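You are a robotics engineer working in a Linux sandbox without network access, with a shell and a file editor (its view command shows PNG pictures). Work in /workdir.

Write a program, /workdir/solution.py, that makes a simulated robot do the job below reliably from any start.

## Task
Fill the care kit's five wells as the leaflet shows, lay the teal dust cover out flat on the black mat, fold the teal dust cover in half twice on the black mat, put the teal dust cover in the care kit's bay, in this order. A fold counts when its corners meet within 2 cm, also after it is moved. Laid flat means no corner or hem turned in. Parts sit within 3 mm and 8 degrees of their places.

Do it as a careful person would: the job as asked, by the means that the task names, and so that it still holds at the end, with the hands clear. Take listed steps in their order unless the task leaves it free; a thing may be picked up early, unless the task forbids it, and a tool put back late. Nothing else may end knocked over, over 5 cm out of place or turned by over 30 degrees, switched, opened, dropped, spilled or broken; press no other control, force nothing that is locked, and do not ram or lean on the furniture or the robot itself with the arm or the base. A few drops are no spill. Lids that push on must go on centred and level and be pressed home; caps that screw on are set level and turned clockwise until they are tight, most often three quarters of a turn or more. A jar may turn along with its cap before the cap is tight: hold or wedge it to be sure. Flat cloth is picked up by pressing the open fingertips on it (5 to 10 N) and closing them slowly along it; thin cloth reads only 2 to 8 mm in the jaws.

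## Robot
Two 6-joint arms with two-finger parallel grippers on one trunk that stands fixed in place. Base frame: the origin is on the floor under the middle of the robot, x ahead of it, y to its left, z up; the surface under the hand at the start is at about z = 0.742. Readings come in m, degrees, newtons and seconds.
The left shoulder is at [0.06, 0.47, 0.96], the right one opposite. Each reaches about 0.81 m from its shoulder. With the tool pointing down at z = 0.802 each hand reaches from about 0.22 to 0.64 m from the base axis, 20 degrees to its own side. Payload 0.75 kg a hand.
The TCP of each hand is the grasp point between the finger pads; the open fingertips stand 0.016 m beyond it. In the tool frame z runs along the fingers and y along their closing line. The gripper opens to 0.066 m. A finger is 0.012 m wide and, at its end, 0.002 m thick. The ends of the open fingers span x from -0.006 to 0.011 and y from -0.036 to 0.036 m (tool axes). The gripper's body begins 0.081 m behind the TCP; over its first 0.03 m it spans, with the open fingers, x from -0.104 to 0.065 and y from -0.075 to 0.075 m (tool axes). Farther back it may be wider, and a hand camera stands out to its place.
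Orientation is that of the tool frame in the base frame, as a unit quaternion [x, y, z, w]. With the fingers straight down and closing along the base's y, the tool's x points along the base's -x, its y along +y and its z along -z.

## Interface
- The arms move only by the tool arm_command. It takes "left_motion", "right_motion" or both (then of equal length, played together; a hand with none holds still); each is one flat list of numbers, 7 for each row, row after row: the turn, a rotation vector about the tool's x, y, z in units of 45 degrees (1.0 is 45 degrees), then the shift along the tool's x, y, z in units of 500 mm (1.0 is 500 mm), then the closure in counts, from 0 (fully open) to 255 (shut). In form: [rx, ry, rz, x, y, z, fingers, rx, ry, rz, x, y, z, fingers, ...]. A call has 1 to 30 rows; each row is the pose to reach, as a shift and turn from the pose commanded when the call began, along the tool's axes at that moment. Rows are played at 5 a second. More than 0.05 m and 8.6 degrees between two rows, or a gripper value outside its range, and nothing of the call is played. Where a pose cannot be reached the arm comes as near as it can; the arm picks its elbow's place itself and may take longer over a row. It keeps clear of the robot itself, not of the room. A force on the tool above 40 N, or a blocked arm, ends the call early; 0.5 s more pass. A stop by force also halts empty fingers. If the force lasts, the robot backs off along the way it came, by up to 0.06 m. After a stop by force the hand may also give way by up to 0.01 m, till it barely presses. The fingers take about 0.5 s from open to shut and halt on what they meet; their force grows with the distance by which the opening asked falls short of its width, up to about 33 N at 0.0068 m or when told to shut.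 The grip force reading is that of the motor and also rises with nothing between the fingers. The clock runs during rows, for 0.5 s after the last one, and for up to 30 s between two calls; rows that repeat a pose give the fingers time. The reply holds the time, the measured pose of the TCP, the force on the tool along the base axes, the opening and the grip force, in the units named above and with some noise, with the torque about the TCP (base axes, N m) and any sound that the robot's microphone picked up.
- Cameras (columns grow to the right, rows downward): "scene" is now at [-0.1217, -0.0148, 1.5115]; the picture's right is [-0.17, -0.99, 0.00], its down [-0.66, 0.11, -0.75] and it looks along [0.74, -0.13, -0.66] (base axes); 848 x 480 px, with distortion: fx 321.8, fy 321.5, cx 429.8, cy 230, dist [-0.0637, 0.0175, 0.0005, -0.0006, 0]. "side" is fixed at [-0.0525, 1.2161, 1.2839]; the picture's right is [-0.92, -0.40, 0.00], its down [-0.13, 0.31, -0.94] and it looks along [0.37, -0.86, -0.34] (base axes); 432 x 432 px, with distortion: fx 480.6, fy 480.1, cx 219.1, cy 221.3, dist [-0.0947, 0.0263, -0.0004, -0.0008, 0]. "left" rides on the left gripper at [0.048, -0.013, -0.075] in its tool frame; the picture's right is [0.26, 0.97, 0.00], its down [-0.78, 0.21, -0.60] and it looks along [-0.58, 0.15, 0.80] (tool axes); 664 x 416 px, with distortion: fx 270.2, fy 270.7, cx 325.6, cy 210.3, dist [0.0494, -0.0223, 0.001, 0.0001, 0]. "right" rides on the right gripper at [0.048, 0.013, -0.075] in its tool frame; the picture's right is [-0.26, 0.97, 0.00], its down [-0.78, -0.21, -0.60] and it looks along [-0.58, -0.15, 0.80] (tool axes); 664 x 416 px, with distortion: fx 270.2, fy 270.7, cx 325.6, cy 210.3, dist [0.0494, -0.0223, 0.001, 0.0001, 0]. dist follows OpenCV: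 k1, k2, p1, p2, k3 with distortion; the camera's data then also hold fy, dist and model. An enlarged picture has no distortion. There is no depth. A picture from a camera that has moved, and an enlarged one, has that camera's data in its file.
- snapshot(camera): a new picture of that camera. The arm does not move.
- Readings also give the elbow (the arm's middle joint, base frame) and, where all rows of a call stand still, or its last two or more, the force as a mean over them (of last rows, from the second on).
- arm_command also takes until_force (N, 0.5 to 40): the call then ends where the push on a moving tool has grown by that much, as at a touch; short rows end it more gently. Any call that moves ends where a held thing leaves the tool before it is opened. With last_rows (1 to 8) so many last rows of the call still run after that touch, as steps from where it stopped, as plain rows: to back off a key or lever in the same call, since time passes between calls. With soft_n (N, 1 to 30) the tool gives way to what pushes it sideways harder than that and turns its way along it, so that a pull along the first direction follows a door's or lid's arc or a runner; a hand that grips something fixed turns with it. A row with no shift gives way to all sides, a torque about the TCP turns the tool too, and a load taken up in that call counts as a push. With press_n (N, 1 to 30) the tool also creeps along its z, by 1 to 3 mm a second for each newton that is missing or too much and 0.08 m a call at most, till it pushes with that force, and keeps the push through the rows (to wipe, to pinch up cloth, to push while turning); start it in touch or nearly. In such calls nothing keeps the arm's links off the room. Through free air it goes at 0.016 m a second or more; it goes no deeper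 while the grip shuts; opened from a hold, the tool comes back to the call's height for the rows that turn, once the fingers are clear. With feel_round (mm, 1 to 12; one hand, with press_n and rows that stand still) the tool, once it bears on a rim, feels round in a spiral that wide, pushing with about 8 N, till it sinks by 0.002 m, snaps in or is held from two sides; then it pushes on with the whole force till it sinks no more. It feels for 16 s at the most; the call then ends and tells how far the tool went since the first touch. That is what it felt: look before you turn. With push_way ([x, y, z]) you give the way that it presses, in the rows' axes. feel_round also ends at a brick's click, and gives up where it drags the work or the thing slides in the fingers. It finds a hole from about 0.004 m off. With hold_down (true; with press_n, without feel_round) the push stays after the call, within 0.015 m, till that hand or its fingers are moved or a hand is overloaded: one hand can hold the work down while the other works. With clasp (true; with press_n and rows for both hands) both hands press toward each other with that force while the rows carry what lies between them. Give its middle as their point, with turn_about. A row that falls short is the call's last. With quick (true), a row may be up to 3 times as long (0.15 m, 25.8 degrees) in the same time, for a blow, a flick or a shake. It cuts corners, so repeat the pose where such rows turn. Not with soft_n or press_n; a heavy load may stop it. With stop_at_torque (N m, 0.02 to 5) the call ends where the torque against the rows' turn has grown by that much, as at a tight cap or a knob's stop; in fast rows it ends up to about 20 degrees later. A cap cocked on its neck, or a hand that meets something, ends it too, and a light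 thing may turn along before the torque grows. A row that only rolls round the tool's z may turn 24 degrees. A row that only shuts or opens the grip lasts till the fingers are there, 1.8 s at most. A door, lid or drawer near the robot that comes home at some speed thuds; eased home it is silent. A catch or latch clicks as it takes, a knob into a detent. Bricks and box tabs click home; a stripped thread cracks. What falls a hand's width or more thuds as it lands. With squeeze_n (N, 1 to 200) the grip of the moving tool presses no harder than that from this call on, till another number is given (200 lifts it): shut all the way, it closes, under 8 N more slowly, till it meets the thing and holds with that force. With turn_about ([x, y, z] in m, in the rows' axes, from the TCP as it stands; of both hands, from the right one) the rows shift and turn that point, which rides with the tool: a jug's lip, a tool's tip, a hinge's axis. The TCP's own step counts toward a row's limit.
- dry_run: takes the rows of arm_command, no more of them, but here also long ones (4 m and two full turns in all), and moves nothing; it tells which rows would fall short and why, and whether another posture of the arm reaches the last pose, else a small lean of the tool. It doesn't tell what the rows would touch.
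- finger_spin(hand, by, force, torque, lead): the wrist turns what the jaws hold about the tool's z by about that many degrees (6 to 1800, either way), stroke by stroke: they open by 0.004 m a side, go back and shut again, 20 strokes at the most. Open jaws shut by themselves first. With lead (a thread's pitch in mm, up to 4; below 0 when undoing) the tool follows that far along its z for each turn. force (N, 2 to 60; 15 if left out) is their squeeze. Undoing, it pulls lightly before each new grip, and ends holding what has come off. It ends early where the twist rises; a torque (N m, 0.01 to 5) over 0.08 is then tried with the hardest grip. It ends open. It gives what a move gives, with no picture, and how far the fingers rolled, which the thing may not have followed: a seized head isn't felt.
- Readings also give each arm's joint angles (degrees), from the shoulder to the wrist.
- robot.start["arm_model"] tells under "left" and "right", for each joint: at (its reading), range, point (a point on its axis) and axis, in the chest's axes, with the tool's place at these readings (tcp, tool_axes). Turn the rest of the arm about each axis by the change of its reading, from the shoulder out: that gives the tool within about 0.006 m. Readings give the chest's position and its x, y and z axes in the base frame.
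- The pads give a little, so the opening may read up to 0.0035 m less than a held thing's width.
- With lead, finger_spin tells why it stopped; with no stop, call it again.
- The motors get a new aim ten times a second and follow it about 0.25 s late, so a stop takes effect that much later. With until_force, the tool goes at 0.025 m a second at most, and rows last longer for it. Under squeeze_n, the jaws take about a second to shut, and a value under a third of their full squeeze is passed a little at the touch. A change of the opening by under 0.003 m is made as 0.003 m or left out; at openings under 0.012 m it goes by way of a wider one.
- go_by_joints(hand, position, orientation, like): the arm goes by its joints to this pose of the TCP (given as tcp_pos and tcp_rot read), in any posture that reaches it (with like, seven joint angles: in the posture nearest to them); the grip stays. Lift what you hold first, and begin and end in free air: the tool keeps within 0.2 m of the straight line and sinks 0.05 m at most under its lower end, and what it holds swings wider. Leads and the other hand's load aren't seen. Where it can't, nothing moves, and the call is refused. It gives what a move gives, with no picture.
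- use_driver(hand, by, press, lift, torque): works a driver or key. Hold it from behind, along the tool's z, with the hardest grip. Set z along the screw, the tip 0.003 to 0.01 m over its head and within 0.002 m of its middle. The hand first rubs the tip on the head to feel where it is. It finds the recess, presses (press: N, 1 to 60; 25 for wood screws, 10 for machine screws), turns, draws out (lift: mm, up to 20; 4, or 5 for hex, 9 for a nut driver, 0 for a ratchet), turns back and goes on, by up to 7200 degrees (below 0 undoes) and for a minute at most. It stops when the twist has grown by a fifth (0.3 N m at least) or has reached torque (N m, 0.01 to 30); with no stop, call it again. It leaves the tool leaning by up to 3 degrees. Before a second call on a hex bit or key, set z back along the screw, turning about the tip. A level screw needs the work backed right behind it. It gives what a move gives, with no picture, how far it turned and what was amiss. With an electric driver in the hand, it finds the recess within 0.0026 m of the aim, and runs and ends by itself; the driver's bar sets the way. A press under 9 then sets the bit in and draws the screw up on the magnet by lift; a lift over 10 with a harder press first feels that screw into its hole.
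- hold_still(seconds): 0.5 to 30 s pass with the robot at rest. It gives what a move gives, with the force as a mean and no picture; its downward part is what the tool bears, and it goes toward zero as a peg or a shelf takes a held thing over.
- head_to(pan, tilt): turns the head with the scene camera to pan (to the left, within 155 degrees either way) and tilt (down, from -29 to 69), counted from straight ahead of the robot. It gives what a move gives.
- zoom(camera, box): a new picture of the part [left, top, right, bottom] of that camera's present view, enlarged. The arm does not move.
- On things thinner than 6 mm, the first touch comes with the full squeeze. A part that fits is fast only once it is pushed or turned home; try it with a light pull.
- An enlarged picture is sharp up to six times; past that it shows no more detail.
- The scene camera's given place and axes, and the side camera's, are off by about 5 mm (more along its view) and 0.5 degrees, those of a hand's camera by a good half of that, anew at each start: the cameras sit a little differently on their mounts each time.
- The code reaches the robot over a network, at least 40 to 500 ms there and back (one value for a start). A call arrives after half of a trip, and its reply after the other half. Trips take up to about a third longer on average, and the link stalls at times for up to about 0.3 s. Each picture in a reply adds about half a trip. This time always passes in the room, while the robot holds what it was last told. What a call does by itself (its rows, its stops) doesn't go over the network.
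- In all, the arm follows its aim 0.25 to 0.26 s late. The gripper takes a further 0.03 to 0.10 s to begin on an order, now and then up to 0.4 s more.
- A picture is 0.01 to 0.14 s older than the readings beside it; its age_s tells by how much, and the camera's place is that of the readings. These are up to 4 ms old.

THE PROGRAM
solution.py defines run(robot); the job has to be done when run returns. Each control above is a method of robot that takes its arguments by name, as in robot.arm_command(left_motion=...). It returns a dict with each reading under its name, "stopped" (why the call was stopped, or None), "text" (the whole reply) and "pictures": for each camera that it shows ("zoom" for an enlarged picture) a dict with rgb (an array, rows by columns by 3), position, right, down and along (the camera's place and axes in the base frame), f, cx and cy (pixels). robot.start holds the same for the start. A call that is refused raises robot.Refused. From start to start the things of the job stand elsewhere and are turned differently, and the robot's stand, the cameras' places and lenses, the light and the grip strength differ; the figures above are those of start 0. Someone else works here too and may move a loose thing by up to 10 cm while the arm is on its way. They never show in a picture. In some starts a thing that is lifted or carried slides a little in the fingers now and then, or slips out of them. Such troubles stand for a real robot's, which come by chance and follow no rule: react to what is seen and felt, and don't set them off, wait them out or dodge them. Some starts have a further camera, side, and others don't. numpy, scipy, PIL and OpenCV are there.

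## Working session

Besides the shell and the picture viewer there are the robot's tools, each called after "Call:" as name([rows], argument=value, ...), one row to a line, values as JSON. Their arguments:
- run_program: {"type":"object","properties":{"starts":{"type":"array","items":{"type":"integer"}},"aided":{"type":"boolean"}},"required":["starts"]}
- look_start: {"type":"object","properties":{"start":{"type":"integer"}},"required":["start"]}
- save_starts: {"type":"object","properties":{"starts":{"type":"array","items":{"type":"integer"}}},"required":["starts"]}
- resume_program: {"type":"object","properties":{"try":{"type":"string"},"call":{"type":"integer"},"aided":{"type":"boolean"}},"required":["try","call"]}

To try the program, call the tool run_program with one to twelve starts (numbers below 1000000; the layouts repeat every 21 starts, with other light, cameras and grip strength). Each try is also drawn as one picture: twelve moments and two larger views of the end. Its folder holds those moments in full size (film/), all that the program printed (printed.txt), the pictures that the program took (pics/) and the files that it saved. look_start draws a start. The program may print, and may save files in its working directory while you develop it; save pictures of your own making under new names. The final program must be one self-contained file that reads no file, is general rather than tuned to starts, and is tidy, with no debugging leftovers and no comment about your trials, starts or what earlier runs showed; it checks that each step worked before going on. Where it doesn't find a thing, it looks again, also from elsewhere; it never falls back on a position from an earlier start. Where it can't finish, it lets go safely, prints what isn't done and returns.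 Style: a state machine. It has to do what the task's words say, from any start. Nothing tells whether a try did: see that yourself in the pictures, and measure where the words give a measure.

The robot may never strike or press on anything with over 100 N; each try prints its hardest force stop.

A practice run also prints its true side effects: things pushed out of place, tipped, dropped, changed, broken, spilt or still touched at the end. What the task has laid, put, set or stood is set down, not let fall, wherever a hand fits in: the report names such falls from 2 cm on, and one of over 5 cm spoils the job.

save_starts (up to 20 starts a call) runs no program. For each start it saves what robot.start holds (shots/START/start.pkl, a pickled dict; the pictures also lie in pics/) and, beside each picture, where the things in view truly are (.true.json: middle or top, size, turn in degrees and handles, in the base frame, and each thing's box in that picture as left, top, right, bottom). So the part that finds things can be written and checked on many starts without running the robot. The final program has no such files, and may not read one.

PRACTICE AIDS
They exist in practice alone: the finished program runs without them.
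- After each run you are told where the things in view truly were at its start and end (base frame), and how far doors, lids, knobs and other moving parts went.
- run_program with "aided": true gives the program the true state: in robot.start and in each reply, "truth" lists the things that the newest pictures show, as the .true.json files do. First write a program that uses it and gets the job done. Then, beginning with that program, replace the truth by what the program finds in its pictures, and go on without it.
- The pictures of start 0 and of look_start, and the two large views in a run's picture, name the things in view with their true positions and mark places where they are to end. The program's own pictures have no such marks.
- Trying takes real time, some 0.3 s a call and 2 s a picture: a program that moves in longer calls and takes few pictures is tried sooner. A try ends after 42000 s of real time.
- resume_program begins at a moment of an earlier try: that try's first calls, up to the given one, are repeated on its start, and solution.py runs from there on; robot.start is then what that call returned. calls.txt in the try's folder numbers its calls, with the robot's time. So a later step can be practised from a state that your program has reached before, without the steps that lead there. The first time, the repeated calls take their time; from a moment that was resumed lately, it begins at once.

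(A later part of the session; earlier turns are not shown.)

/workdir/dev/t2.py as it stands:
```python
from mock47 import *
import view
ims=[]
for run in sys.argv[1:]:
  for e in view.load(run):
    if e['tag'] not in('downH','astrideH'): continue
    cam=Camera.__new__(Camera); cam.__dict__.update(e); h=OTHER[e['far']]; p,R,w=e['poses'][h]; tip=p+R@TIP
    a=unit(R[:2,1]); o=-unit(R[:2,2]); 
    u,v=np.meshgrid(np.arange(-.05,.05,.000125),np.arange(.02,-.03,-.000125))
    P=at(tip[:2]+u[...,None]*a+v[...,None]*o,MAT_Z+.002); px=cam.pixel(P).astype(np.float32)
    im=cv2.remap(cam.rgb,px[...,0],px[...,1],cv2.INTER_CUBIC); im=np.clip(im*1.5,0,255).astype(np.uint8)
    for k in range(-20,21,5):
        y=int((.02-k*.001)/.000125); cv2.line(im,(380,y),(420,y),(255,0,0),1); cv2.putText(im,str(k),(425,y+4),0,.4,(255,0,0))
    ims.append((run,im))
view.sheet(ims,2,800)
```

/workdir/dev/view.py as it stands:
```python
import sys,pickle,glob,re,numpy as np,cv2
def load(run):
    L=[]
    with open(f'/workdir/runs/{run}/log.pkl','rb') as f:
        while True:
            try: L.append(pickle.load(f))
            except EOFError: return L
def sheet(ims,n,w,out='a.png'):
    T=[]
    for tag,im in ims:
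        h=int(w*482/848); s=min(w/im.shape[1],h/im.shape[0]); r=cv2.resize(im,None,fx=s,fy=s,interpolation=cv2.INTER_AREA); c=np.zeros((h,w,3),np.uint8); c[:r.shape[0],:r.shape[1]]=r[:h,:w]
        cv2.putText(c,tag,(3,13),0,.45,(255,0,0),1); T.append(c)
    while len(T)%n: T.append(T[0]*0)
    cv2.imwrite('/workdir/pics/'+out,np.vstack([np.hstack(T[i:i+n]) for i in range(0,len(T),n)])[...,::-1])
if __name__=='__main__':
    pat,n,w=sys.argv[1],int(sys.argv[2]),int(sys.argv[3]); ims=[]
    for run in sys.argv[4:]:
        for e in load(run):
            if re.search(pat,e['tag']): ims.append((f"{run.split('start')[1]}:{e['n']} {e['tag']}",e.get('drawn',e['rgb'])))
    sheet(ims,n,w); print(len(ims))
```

```bash
cd /workdir/dev; cp ../pics/a.png ../pics/b.png; python3 t2.py 115_start4 116_start4
```

```text
(no output)
```

```bash
cd /workdir/dev; wc -l p*.py
```

```text
   168 p1_base.py
   335 p2_arm.py
   181 p3_survey.py
   139 p4_plan.py
   238 p5_items.py
   165 p6_cloth.py
   119 p7_moves.py
   253 p7_pinch.py
    92 p7_stroke.py
   358 p8a_items.py
   174 p8b_spread.py
   185 p8c_fold.py
    12 pk.py
  2419 total
```

View /workdir/pics/a.png

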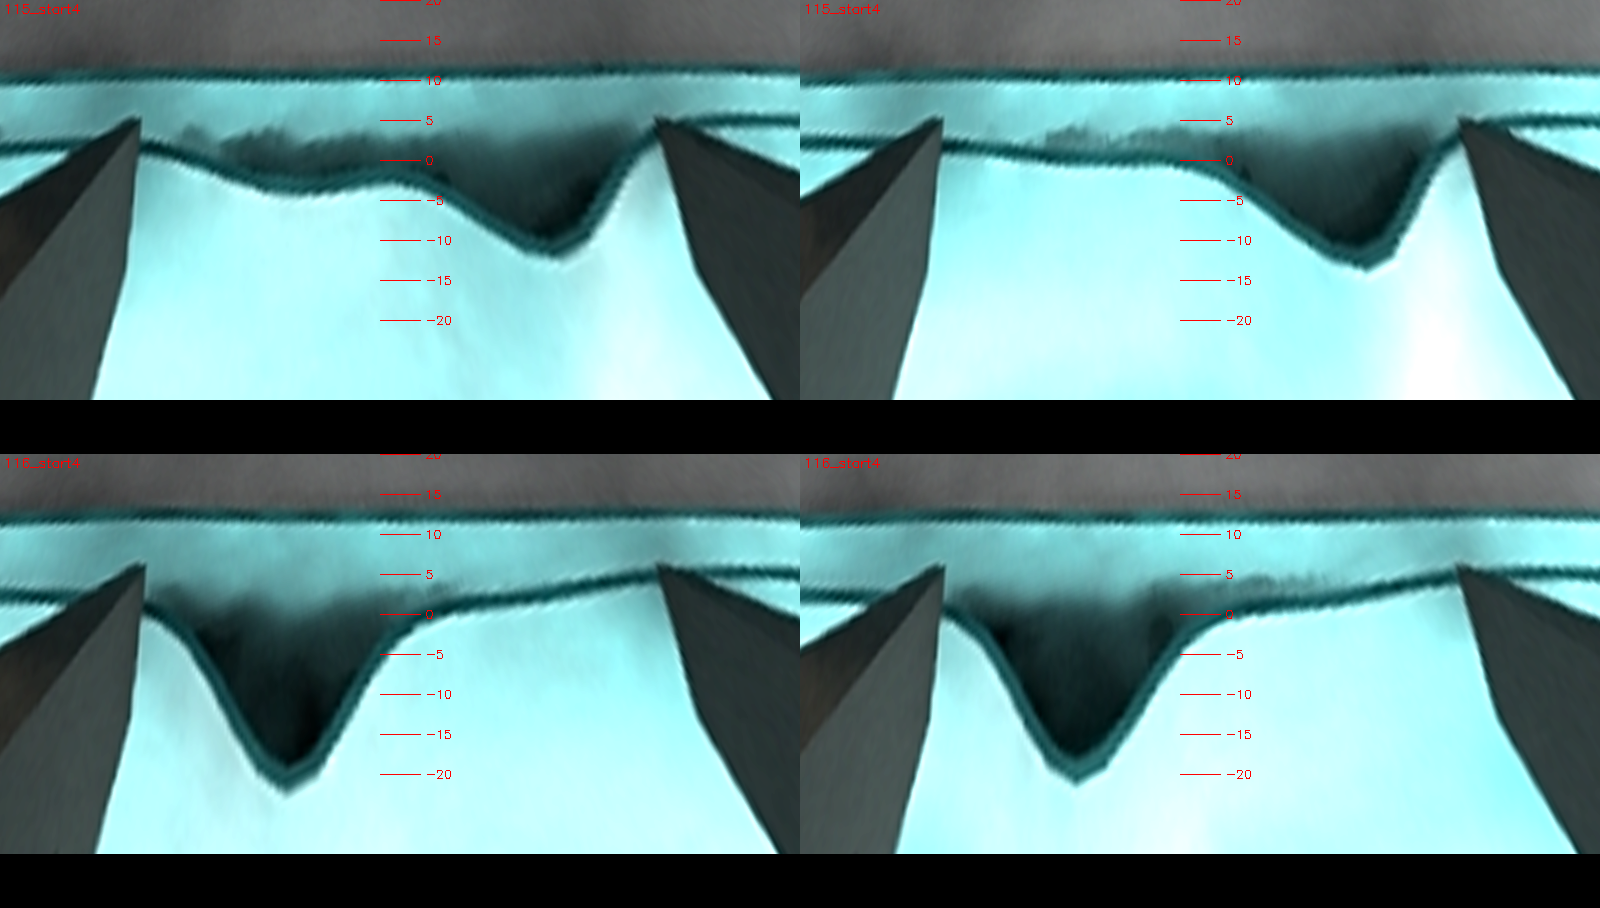

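View /workdir/pics/b.png

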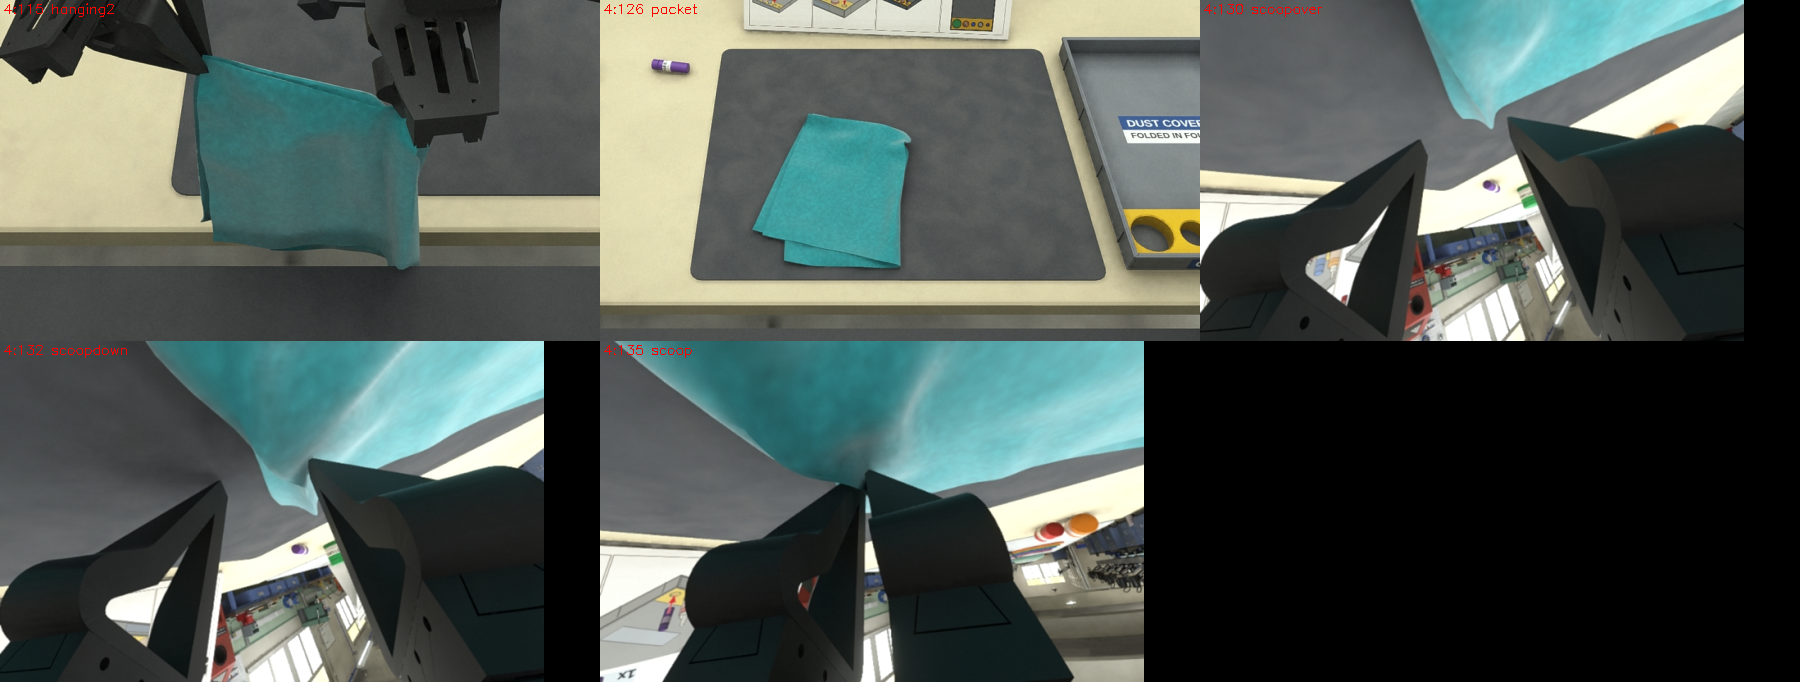

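```bash
cd /workdir/dev
cat p8c_fold.py p8b_spread.py
```

```text
    # ------------------------------------------------------------ folding and stowing

    def see_folded(self, size, tag):
        """The cloth's outline, which has to be about a rectangle of this size."""
        self.park()
        cloth = self.see_cloth(tag)
        sides = cloth.rectangle()[2]
        if abs(sides - size).max() > 0.07 or not 0.75 < cloth.area / size.prod() < 1.45:
            raise Trouble("the dust cover has come out of its fold")
        return cloth

    def take_best(self, options):
        """Pinches in the best of these ways that keeps the hands apart; returns the pinches, or None after a miss."""
        choices = sorted(itertools.product(*options.values()), key=lambda plans: sum(plan.cost for plan in plans))
        for plans in choices:
            if len(plans) == 1 or between_hands(plans[0].pose(), plans[1].pose(), plans[0].opening) > 0.02:
                pinches = dict(zip(options, plans))
                return pinches if self.take(pinches, 3) else None
        raise Trouble("the hands cannot pinch the dust cover where it lies")

    def drape(self, pinches, goal, facing, hang):
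        """Lifts the ridge between two pinches till both halves hang, and draws them over the table's edge onto the mat.

        The ridge ends at the goal, facing this way.
        """
        rig, toward = self.rig, way(facing)
        start = (rig["left"].tip + rig["right"].tip)[:2] / 2
        turn = wrap(facing + 90 - heading(pinches["left"].point - pinches["right"].point))
        slant = np.degrees(0.035 / length(pinches["left"].point - pinches["right"].point))
        first, edge = turn - facing + np.clip(facing, -slant, slant), goal - toward * (goal[0] - BEFORE_TABLE) / toward[0]
        carry(rig, held_path(rig, pinches, [(start, 0.1, 0)]), 0.1)
        hook("ridge", self, "half", pinches)
        carry(rig, held_path(rig, pinches, [(start + share * (edge - start), hang + 0.05, share * first)
                                            for share in np.linspace(0, 1, 9)]), 0.11)
        rig.wait(0.6)
        hook("pairs", self, "hanging")
        carry(rig, held_path(rig, pinches, [(edge + share * (goal - edge), rise * hang, np.interp(share, [0.16, 0.7], [first, turn]))
                                            for share, rise in DRAPE]), 0.09)
        hook("pairs", self, "laid")

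    def leave_fold(self, aways, opening):
        """Lets go of the fold, and moves the hands apart."""
        rig = self.rig
        apart = unit(rig["left"].tip - rig["right"].tip)[:2]
        let_go(rig, dict.fromkeys(HANDS, aways), opening)
        rig.move({name: [leaned(rig[name], rig[name].tip + at(0.03 * SIDE[name] * apart, 0.02), rig[name].pose[1])] for name in HANDS})

    def fold_once(self):
        """Both hands pinch up the line midway between the long hems, and lay the halves down with their hems toward the robot."""
        rig, cloth = self.rig, self.cloth
        self.far, self.ironed = "left" if self.mat.centre[1] > 0 else "right", False
        side, box, corners, options = SIDE[self.far], cloth.box(), cloth.corners(), {}
        across, along = unit(box[1] - box[0]), unit(box[0] - box[3])
        for name, ends in zip(HANDS, (corners[:2], corners[:1:-1])):
            out = SIDE[name] * along
            hems = [cloth.edge(end - 0.06 * out, sign * across) for end, sign in zip(ends, (-1, 1))]
            middle = cloth.edge(np.mean(hems, 0) + 0.06 * out - STAGGER * across, out)
            plans = pinch_options(rig[name], middle - INSET * out, heading(across), 0.052, (1, 1), 0, self.blocks)
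            options[name] = list(itertools.islice(plans, 3))
        hook("flat", self)
        pinches = self.take_best(options)
        if pinches is None:
            return "inspect"
        hook("ridge", self, "ridge", pinches)
        self.drape(pinches, CREASE_AT * [1, side], side * STRIP_TURN, 0.135)
        self.leave_fold(way(side * STRIP_TURN), 0.04)
        return "fold_twice"

    def see_hems(self, near, out):
        """Where the strip's lower hem runs at this place, and how much of it the upper hem leaves bare."""
        along = normal_of(out)
        cloth = find_cloth(self.rig.enlarge(at([near + a * along + b * out for a in (-0.1, 0.1) for b in (-0.08, 0.04)], MAT_Z)))
        hems = np.array([cloth.edge(near + aside * along, out) for aside in np.arange(-0.035, 0.036, 0.005)])
        depths = np.arange(0.003, 0.04, 0.0005)
        lines = ndimage.gaussian_filter1d(cloth.grid.read(cloth.lines, hems - depths[:, None, None] * out, 0.0, 1).mean(1), 2)
        hook("note", "lines", lines.max())
        return hems.mean(0), depths[lines.argmax()] if lines.max() > 0.2 else 0.0

    def fold_twice(self):
        """One hand pinches the strip's closed edge at its middle, the other the lower hem opposite; then they drape it."""
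        rig, cloth, far, near = self.rig, self.see_folded(STRIP, "strip"), self.far, OTHER[self.far]
        middle, along, sides = cloth.rectangle()
        along = along * np.sign(along[1])
        out, points = normal_of(along), []
        for sign in (-1, 1):
            ends = [cloth.edge(middle + 0.04 * sign * out + end * sides[1] / 2 * along, end * along) for end in (-1, 1)]
            points.append(cloth.edge(np.mean(ends, 0) + 0.03 * sign * out, sign * out))
        hook("strip", self, along, out, points)
        draw = Pinch(points[0] + DRAW_INSET * out, heading(-out), DRAW_TILT, DRAW_OPENING, (2, 2))
        hem, bare = self.see_hems(points[1], out)
        travel(rig, {far: draw.pose(0.03)}, self.blocks, draw.opening)
        touch_down(rig, {far: draw})
        for _ in range(4):
            if bare < BARING:
                draw_back(rig, far, draw, (bare - BARING - 0.004) * out)
                hem, bare = self.see_hems(points[1], out)
                hook("bared", self, hem, bare)
        crease = Pinch(points[0] + CREASE_INSET * out, heading(-out), 0, CREASE_OPENING, (2, 2))
        plan = Pinch(hem - HEM_INSET * out, heading(-out), HEM_TILT, HEM_OPENING, (1, 1))
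        pinches = {far: crease, near: plan}
        travel(rig, {near: plan.pose(0.03)}, self.blocks, plan.opening)
        touch_down(rig, {near: plan})
        draw_back(rig, far, draw, points[0] + DRAW_INSET * out - draw.point)
        hook("astride", rig, {near: plan})
        rig.move({far: [draw.pose(0.03)]}, 0.05)
        rig.move({far: [crease.pose(0.03)]}, 0.05, opening=crease.opening)
        gather(rig, {near: plan})
        rig.jaws([near], 0.0)
        hook("opened", rig, {near: plan})
        hook("undrawn", self)
        touch_down(rig, {far: crease})
        gather(rig, {far: crease})
        lift_pinch(rig, pinches)
        hook("ridge", self, "ridge2", pinches)
        toward = way(self.spine_way())
        self.drape(pinches, PACKET_FROM + [abs(toward) @ [PACKET[1], PACKET[0] / 2], 0.04 * toward[1]], self.spine_way(), 0.19)
        self.spine = (rig["left"].tip + rig["right"].tip)[:2] / 2
        self.leave_fold(np.zeros(2), 0.024)
        return "stow"

    def spine_way(self):
        """The way that the packet's spine is to face: toward the case, as far as the mat leaves room behind it."""
        return np.interp(self.mat.centre[1], [-0.18, -0.08, 0.07], [-5, -15, -37])

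    def trail_path(self, stroke, out):
        """Poses that lead the packet by its spine, which faces this way, low over the rim and squarely into the bay."""
        end, paths = self.kit.bay + SPINE_IN_BAY, []
        shares = np.linspace(0, 1, 25)[:, None]
        for swerve in np.arange(0.0, 0.13, 0.01):
            knots = stroke.pin, stroke.pin + 0.09 * out, end + [swerve, 0.5 * (stroke.pin[1] - end[1])], end
            spots = sum(math.comb(3, k) * shares ** k * (1 - shares) ** (3 - k) * knot for k, knot in enumerate(knots))
            tail, turns = stroke.pin - TRAIL * out, []
            for spot in spots:
                tail = spot - TRAIL * unit(spot - tail)
                turns.append(wrap(heading(spot - tail) - heading(out)))
            paths.append((abs(wrap(heading(out) + turns[-1] + 90)), swerve, spots, turns))
        *_, spots, turns = min(paths)
        heights = np.minimum(np.interp(spots[:, 1] - self.kit.bay[1], *INTO_BAY), 0.03 + 0.8 * length(spots - stroke.pin))
        return [stroke.carried(*step) for step in zip(spots, heights, turns)]

    def stow(self):
        """The right hand takes the packet by its spine and trails it into the bay, so that the corners stay stacked."""
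        rig, cloth = self.rig, self.see_folded(PACKET, "packet")
        hook("stack", self, "mat")
        self.see_kit()
        out = way(self.spine_way())
        spine = self.spine + 0.028 * out
        stroke = plan_stroke(rig, "right", spine, out, 0.032, 4, self.blocks, lambda stroke: self.trail_path(stroke, out))
        if not scoop(rig, stroke, self.blocks, 0.0029):
            raise Trouble("the fingers do not get hold of the whole packet")
        carry(rig, {"right": self.trail_path(stroke, out)}, 0.09)
        hook("stack", self, "laid")
        let_go(rig, {"right": np.zeros(2)}, 0.025)
        self.park()
        hook("bay", self)
        hook("stack", self, "bay")
        return None

    def unfold(self):
        """Pinches the top layer of the folded cloth, so that it falls open when lifted."""
        self.park()
        cloth, options = self.see_cloth("unfold"), []
        for corner, name, jaw_way in itertools.product(cloth.corners(), HANDS, range(0, 180, 30)):
            spot = corner + 0.055 * unit(cloth.centre - corner)
            for plan in itertools.islice(pinch_options(self.rig[name], spot, jaw_way, 0.052, (3, 3), 0, self.blocks), 1):
                missed = sum(length(point - spot) < 0.03 for point in self.missed)
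                options.append((0.3 * plan.cost + missed + 20 * length(spot - self.tail), name, plan))
        if not options:
            raise Trouble("no hand can pinch the dust cover where it lies")
        _, name, plan = min(options, key=lambda option: option[0])
        if not self.take({name: plan}):
            return "unfold"
        self.holder = name
        return "trail"

    def recover(self):
        """After a slip: trails what one hand still holds, or else looks afresh."""
        held = [name for name in HANDS if holds(self.rig[name])]
        if not held:
            self.put_down(HANDS)
            return "inspect"
        self.holder = held[0] if len(held) == 1 else self.far or held[0]
        let_go(self.rig, {OTHER[self.holder]: np.zeros(2)})
        self.park([OTHER[self.holder]])
        return "trail"
    # ------------------------------------------------------------ spreading the cloth

    def see_cloth(self, tag):
        for grow in ((0.04, 0.08), (0.2, 0.45)):
            camera = self.rig.enlarge(at(self.mat.place((MAT_HALF + grow) * [[-1, -1], [1, -1], [1, 1], [-1, 1]]), MAT_Z))
            self.cloth = find_cloth(camera)
            hook("see", self, camera, tag)
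            if self.cloth is not None and (self.holder or not self.cloth.cut_off):
                break
        if self.cloth is None:
            raise Trouble("the dust cover is not in sight")
        return self.cloth

    def lies_flat(self, cloth, slack):
        """True if the silhouette is the whole rectangle, on the mat and with corners no blunter than the slack."""
        if cloth.area < 0.985 * CLOTH.prod():
            return False
        corners, tips = cloth.hem_corners(), cloth.corners()
        sides = length(corners - np.roll(corners, -1, 0)) - np.tile(CLOTH, 2)
        blunt = ((corners - tips) * unit(corners - cloth.centre)).sum(1)
        print("flat?", round(cloth.area / CLOTH.prod(), 3), sides.round(3), blunt.round(3), abs(self.mat.local(tips)).max(0).round(3))
        return sides.min() > -0.025 and blunt.max() < slack and (abs(self.mat.local(tips)) < MAT_HALF).all()

    def inspect(self):
        self.holder = None
        self.park()
        cloth = self.see_cloth("inspect")
        if self.lies_flat(cloth, 0.0115 if self.ironed else 0.022):
            return "fold_once" if self.ironed else "smooth"
        self.ironed = False
        self.rounds += 1
        hems = cloth.long_hems()
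        print("hems", [round(hem[0], 2) for hem in hems])
        for doubt, *tips in hems:
            pinches = doubt < min(1.5, hems[0][0] + 0.12) and self.lays < 5 and self.plan_pair(cloth, tips)
            if pinches:
                self.lays += 1
                if not self.take(pinches):
                    return "inspect"
                self.span = HEM_SPAN
                return "lay_out"
        self.lays = 0
        return "pick_up"

    def plan_pair(self, cloth, tips):
        """Pinches for the left and the right hand at these two tips, or None."""
        pinches = {}
        for name, tip, other in zip(HANDS, tips, tips[::-1]):
            pinches[name] = plan_tip_pinch(self.rig[name], cloth, tip, self.blocks, other.point)
        if None in pinches.values():
            return None
        gap = between_hands(*(plan.pose() for plan in pinches.values()))
        return pinches if gap > 0.02 else None

    def take(self, pinches, tries=1):
        """Pinches the cloth; unless every hand gets hold of it, they all put it down again."""
        if len(pinch(self.rig, pinches, self.blocks, tries)) == len(pinches):
            self.missed = []
            return True
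        print("a pinch missed the dust cover")
        self.missed += [plan.point for plan in pinches.values()]
        self.put_down(pinches)
        return False

    def put_down(self, names):
        rig = self.rig
        held = [name for name in names if holds(rig[name])]
        if held:
            rig.move({name: [leaned(rig[name], at(rig[name].tip, MAT_Z + 0.012), rig[name].pose[1], 0.585)] for name in held}, 0.1)
        let_go(rig, dict.fromkeys(names, np.zeros(2)))

    def pick_up(self):
        """Takes the tip that looks most like a corner."""
        cloth, options = self.cloth, []
        for tip, name in itertools.product(cloth.tips, HANDS):
            plan = plan_tip_pinch(self.rig[name], cloth, tip, self.blocks)
            if plan:
                missed = sum(length(point - plan.point) < 0.03 for point in self.missed)
                options.append((max(tip.angle, 100) / 20 + 10 * tip.clutter + 0.3 * plan.cost + missed, name, plan))
        if not options:
            raise Trouble("no hand can pinch the dust cover where it lies")
        _, name, plan = min(options, key=lambda option: option[0])
        if not self.take({name: plan}):
            return "inspect"
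        self.holder = name
        return "trail"

    def trail(self):
        """Lets the cloth hang from one hand and trails it over the mat: what hung lowest is a corner."""
        rig, name = self.rig, self.holder
        arm, side, middle = rig[name], SIDE[name], self.mat.centre
        spot, direction = np.array([middle[0] - 0.1, np.clip(-0.11 * side, middle[1] - 0.17, middle[1] + 0.17)]), way(72 * side)
        azimuth, tip = azimuth_of(arm.pose[1]), arm.tip
        place = arm.shoulder[:2] + way(arm.bearing(tip)) * np.clip(length(tip[:2] - arm.shoulder[:2]), 0.36, 0.66)
        carry(rig, {name: [upright(arm, at((tip[:2] + place) / 2, max(tip[2], 0.88)), azimuth), upright(arm, at(place, 1.03), azimuth),
                           upright(arm, at((place + spot) / 2, 1.16), azimuth), upright(arm, at(spot, 1.27), arm.bearing(spot))]}, 0.18)
        rig.wait(1.0)
        carry(rig, {name: [upright(arm, at(spot + direction * out, z), arm.bearing(spot))
                           for out, z in ((0.1, 1.2), (0.22, 1.09), (0.33, 0.99), (0.44, 0.95))]})
        self.direction = direction
        return "take_tail"

    def tail_of(self, cloth):
        tip = min(cloth.tips, key=lambda tip: tip.point @ self.direction)
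        outermost = cloth.points[np.argmin(cloth.points @ self.direction)]
        return tip if (tip.point - outermost) @ self.direction < 0.015 else cloth.tip_at(outermost)

    def take_tail(self):
        """The other hand takes the end that trailed last; if it cannot, that end is to be picked up afresh."""
        rig, other = self.rig, OTHER[self.holder]
        for _ in range(3):
            cloth = self.see_cloth("tail")
            tail = self.tail_of(cloth)
            print("tail", tail, "reach", length(at(tail.point, MAT_Z) - rig[self.holder].tip))
            plan = plan_tip_pinch(rig[other], cloth, tail, self.blocks, rig[self.holder].tip)
            if plan is None or between_hands(plan.pose(), rig[self.holder].pose) < 0.03:
                break
            if pinch(rig, {other: plan}, self.blocks):
                self.span = DIAGONAL_SPAN
                return "lay_out"
            let_go(rig, {other: -self.direction})
            self.park([other])
        self.heap(tail.point + 0.28 * self.direction)
        return "inspect"

    def heap(self, place):
        """Sets what the holding hand has down on the mat."""
        name, self.holder = self.holder, None
        arm = self.rig[name]
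        place = self.mat.place(np.clip(self.mat.local(place), 0.07 - MAT_HALF, MAT_HALF - 0.07))
        carry(self.rig, {name: [upright(arm, at(place, MAT_Z + 0.04), azimuth_of(arm.pose[1]))]}, 0.16)
        let_go(self.rig, {name: np.zeros(2)}, 0.04)

    def carry_pair(self, steps, speed=0.13):
        """Both hands, pointing toward each other, through steps of (x, y, z, distance between them, dip)."""
        carry(self.rig, {name: [pointing_in(self.rig[name], [x, y + SIDE[name] * apart / 2, z], dip, -90)
                                for x, y, z, apart, dip in steps] for name in HANDS}, speed)

    def lay_out(self):
        """Draws the cloth taut between the hands, lets it down before the table, and trails it over the edge onto the mat.

        Held by a long hem, it lands flat; held by opposite corners, it lands with a long hem on top.
        """
        rig, (x, y) = self.rig, self.mat.centre + [np.interp(self.mat.centre[1], [-0.18, -0.1], [-0.012, 0]), self.span / 2 - 0.206]
        left, right = (rig[name].tip for name in HANDS)
        middle, apart = (left + right) / 2, min(length(left - right), self.span - 0.01)
        self.carry_pair([(middle[0] / 2 + 0.19, (middle[1] + y) / 2, 0.99, apart, 75), (x - 0.13, y, 1.1, apart, 65),
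                         (x - 0.21, y, 1.1, apart, 62)])
        while apart < self.span:
            apart = min(apart + 0.02, self.span)
            self.carry_pair([(x - 0.21, y, 1.1, apart, 62)], 0.05)
            reached = length(rig["left"].tip - rig["right"].tip)
            print("   stretch", round(apart, 3), round(reached, 4), rig["left"].force, rig["right"].force)
            if reached < apart - 0.006:
                apart = reached - 0.005
                break
        self.carry_pair([(x - 0.275, y, 1.08, apart, 62), (x - 0.275, y, 1.01, apart, 62)])
        hook("hung", self)
        short = 0.0 if self.span == HEM_SPAN else 0.04
        self.carry_pair([(x + ahead - short * share, y, z, apart, dip) for ahead, z, dip, share in (
            (-0.18, 0.95, 60, 0.15), (-0.08, 0.865, 60, 0.4), (0.02, 0.8, 60, 0.7), (0.07, 0.77, 58, 0.9),
            (0.097, 0.757, 58, 1), (0.106, 0.752, 58, 1))], 0.11)
        hook("laid", self)
        draw_out(rig, HANDS)
        return "inspect"

    def smooth(self):
        """Strokes out the four corners, which curl where they were pinched."""
        corners, self.ironed = self.cloth.hem_corners(), True
        for pair in (corners[1:3], corners[[0, 3]]):
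            iron(self.rig, {name: plan_stroke(self.rig, name, corner, unit(np.sign(corner - self.cloth.centre) * [1.2, 1.0]),
                                              0.052, 1, self.blocks) for name, corner in zip(HANDS, pair)}, self.blocks)
        return "inspect"
```

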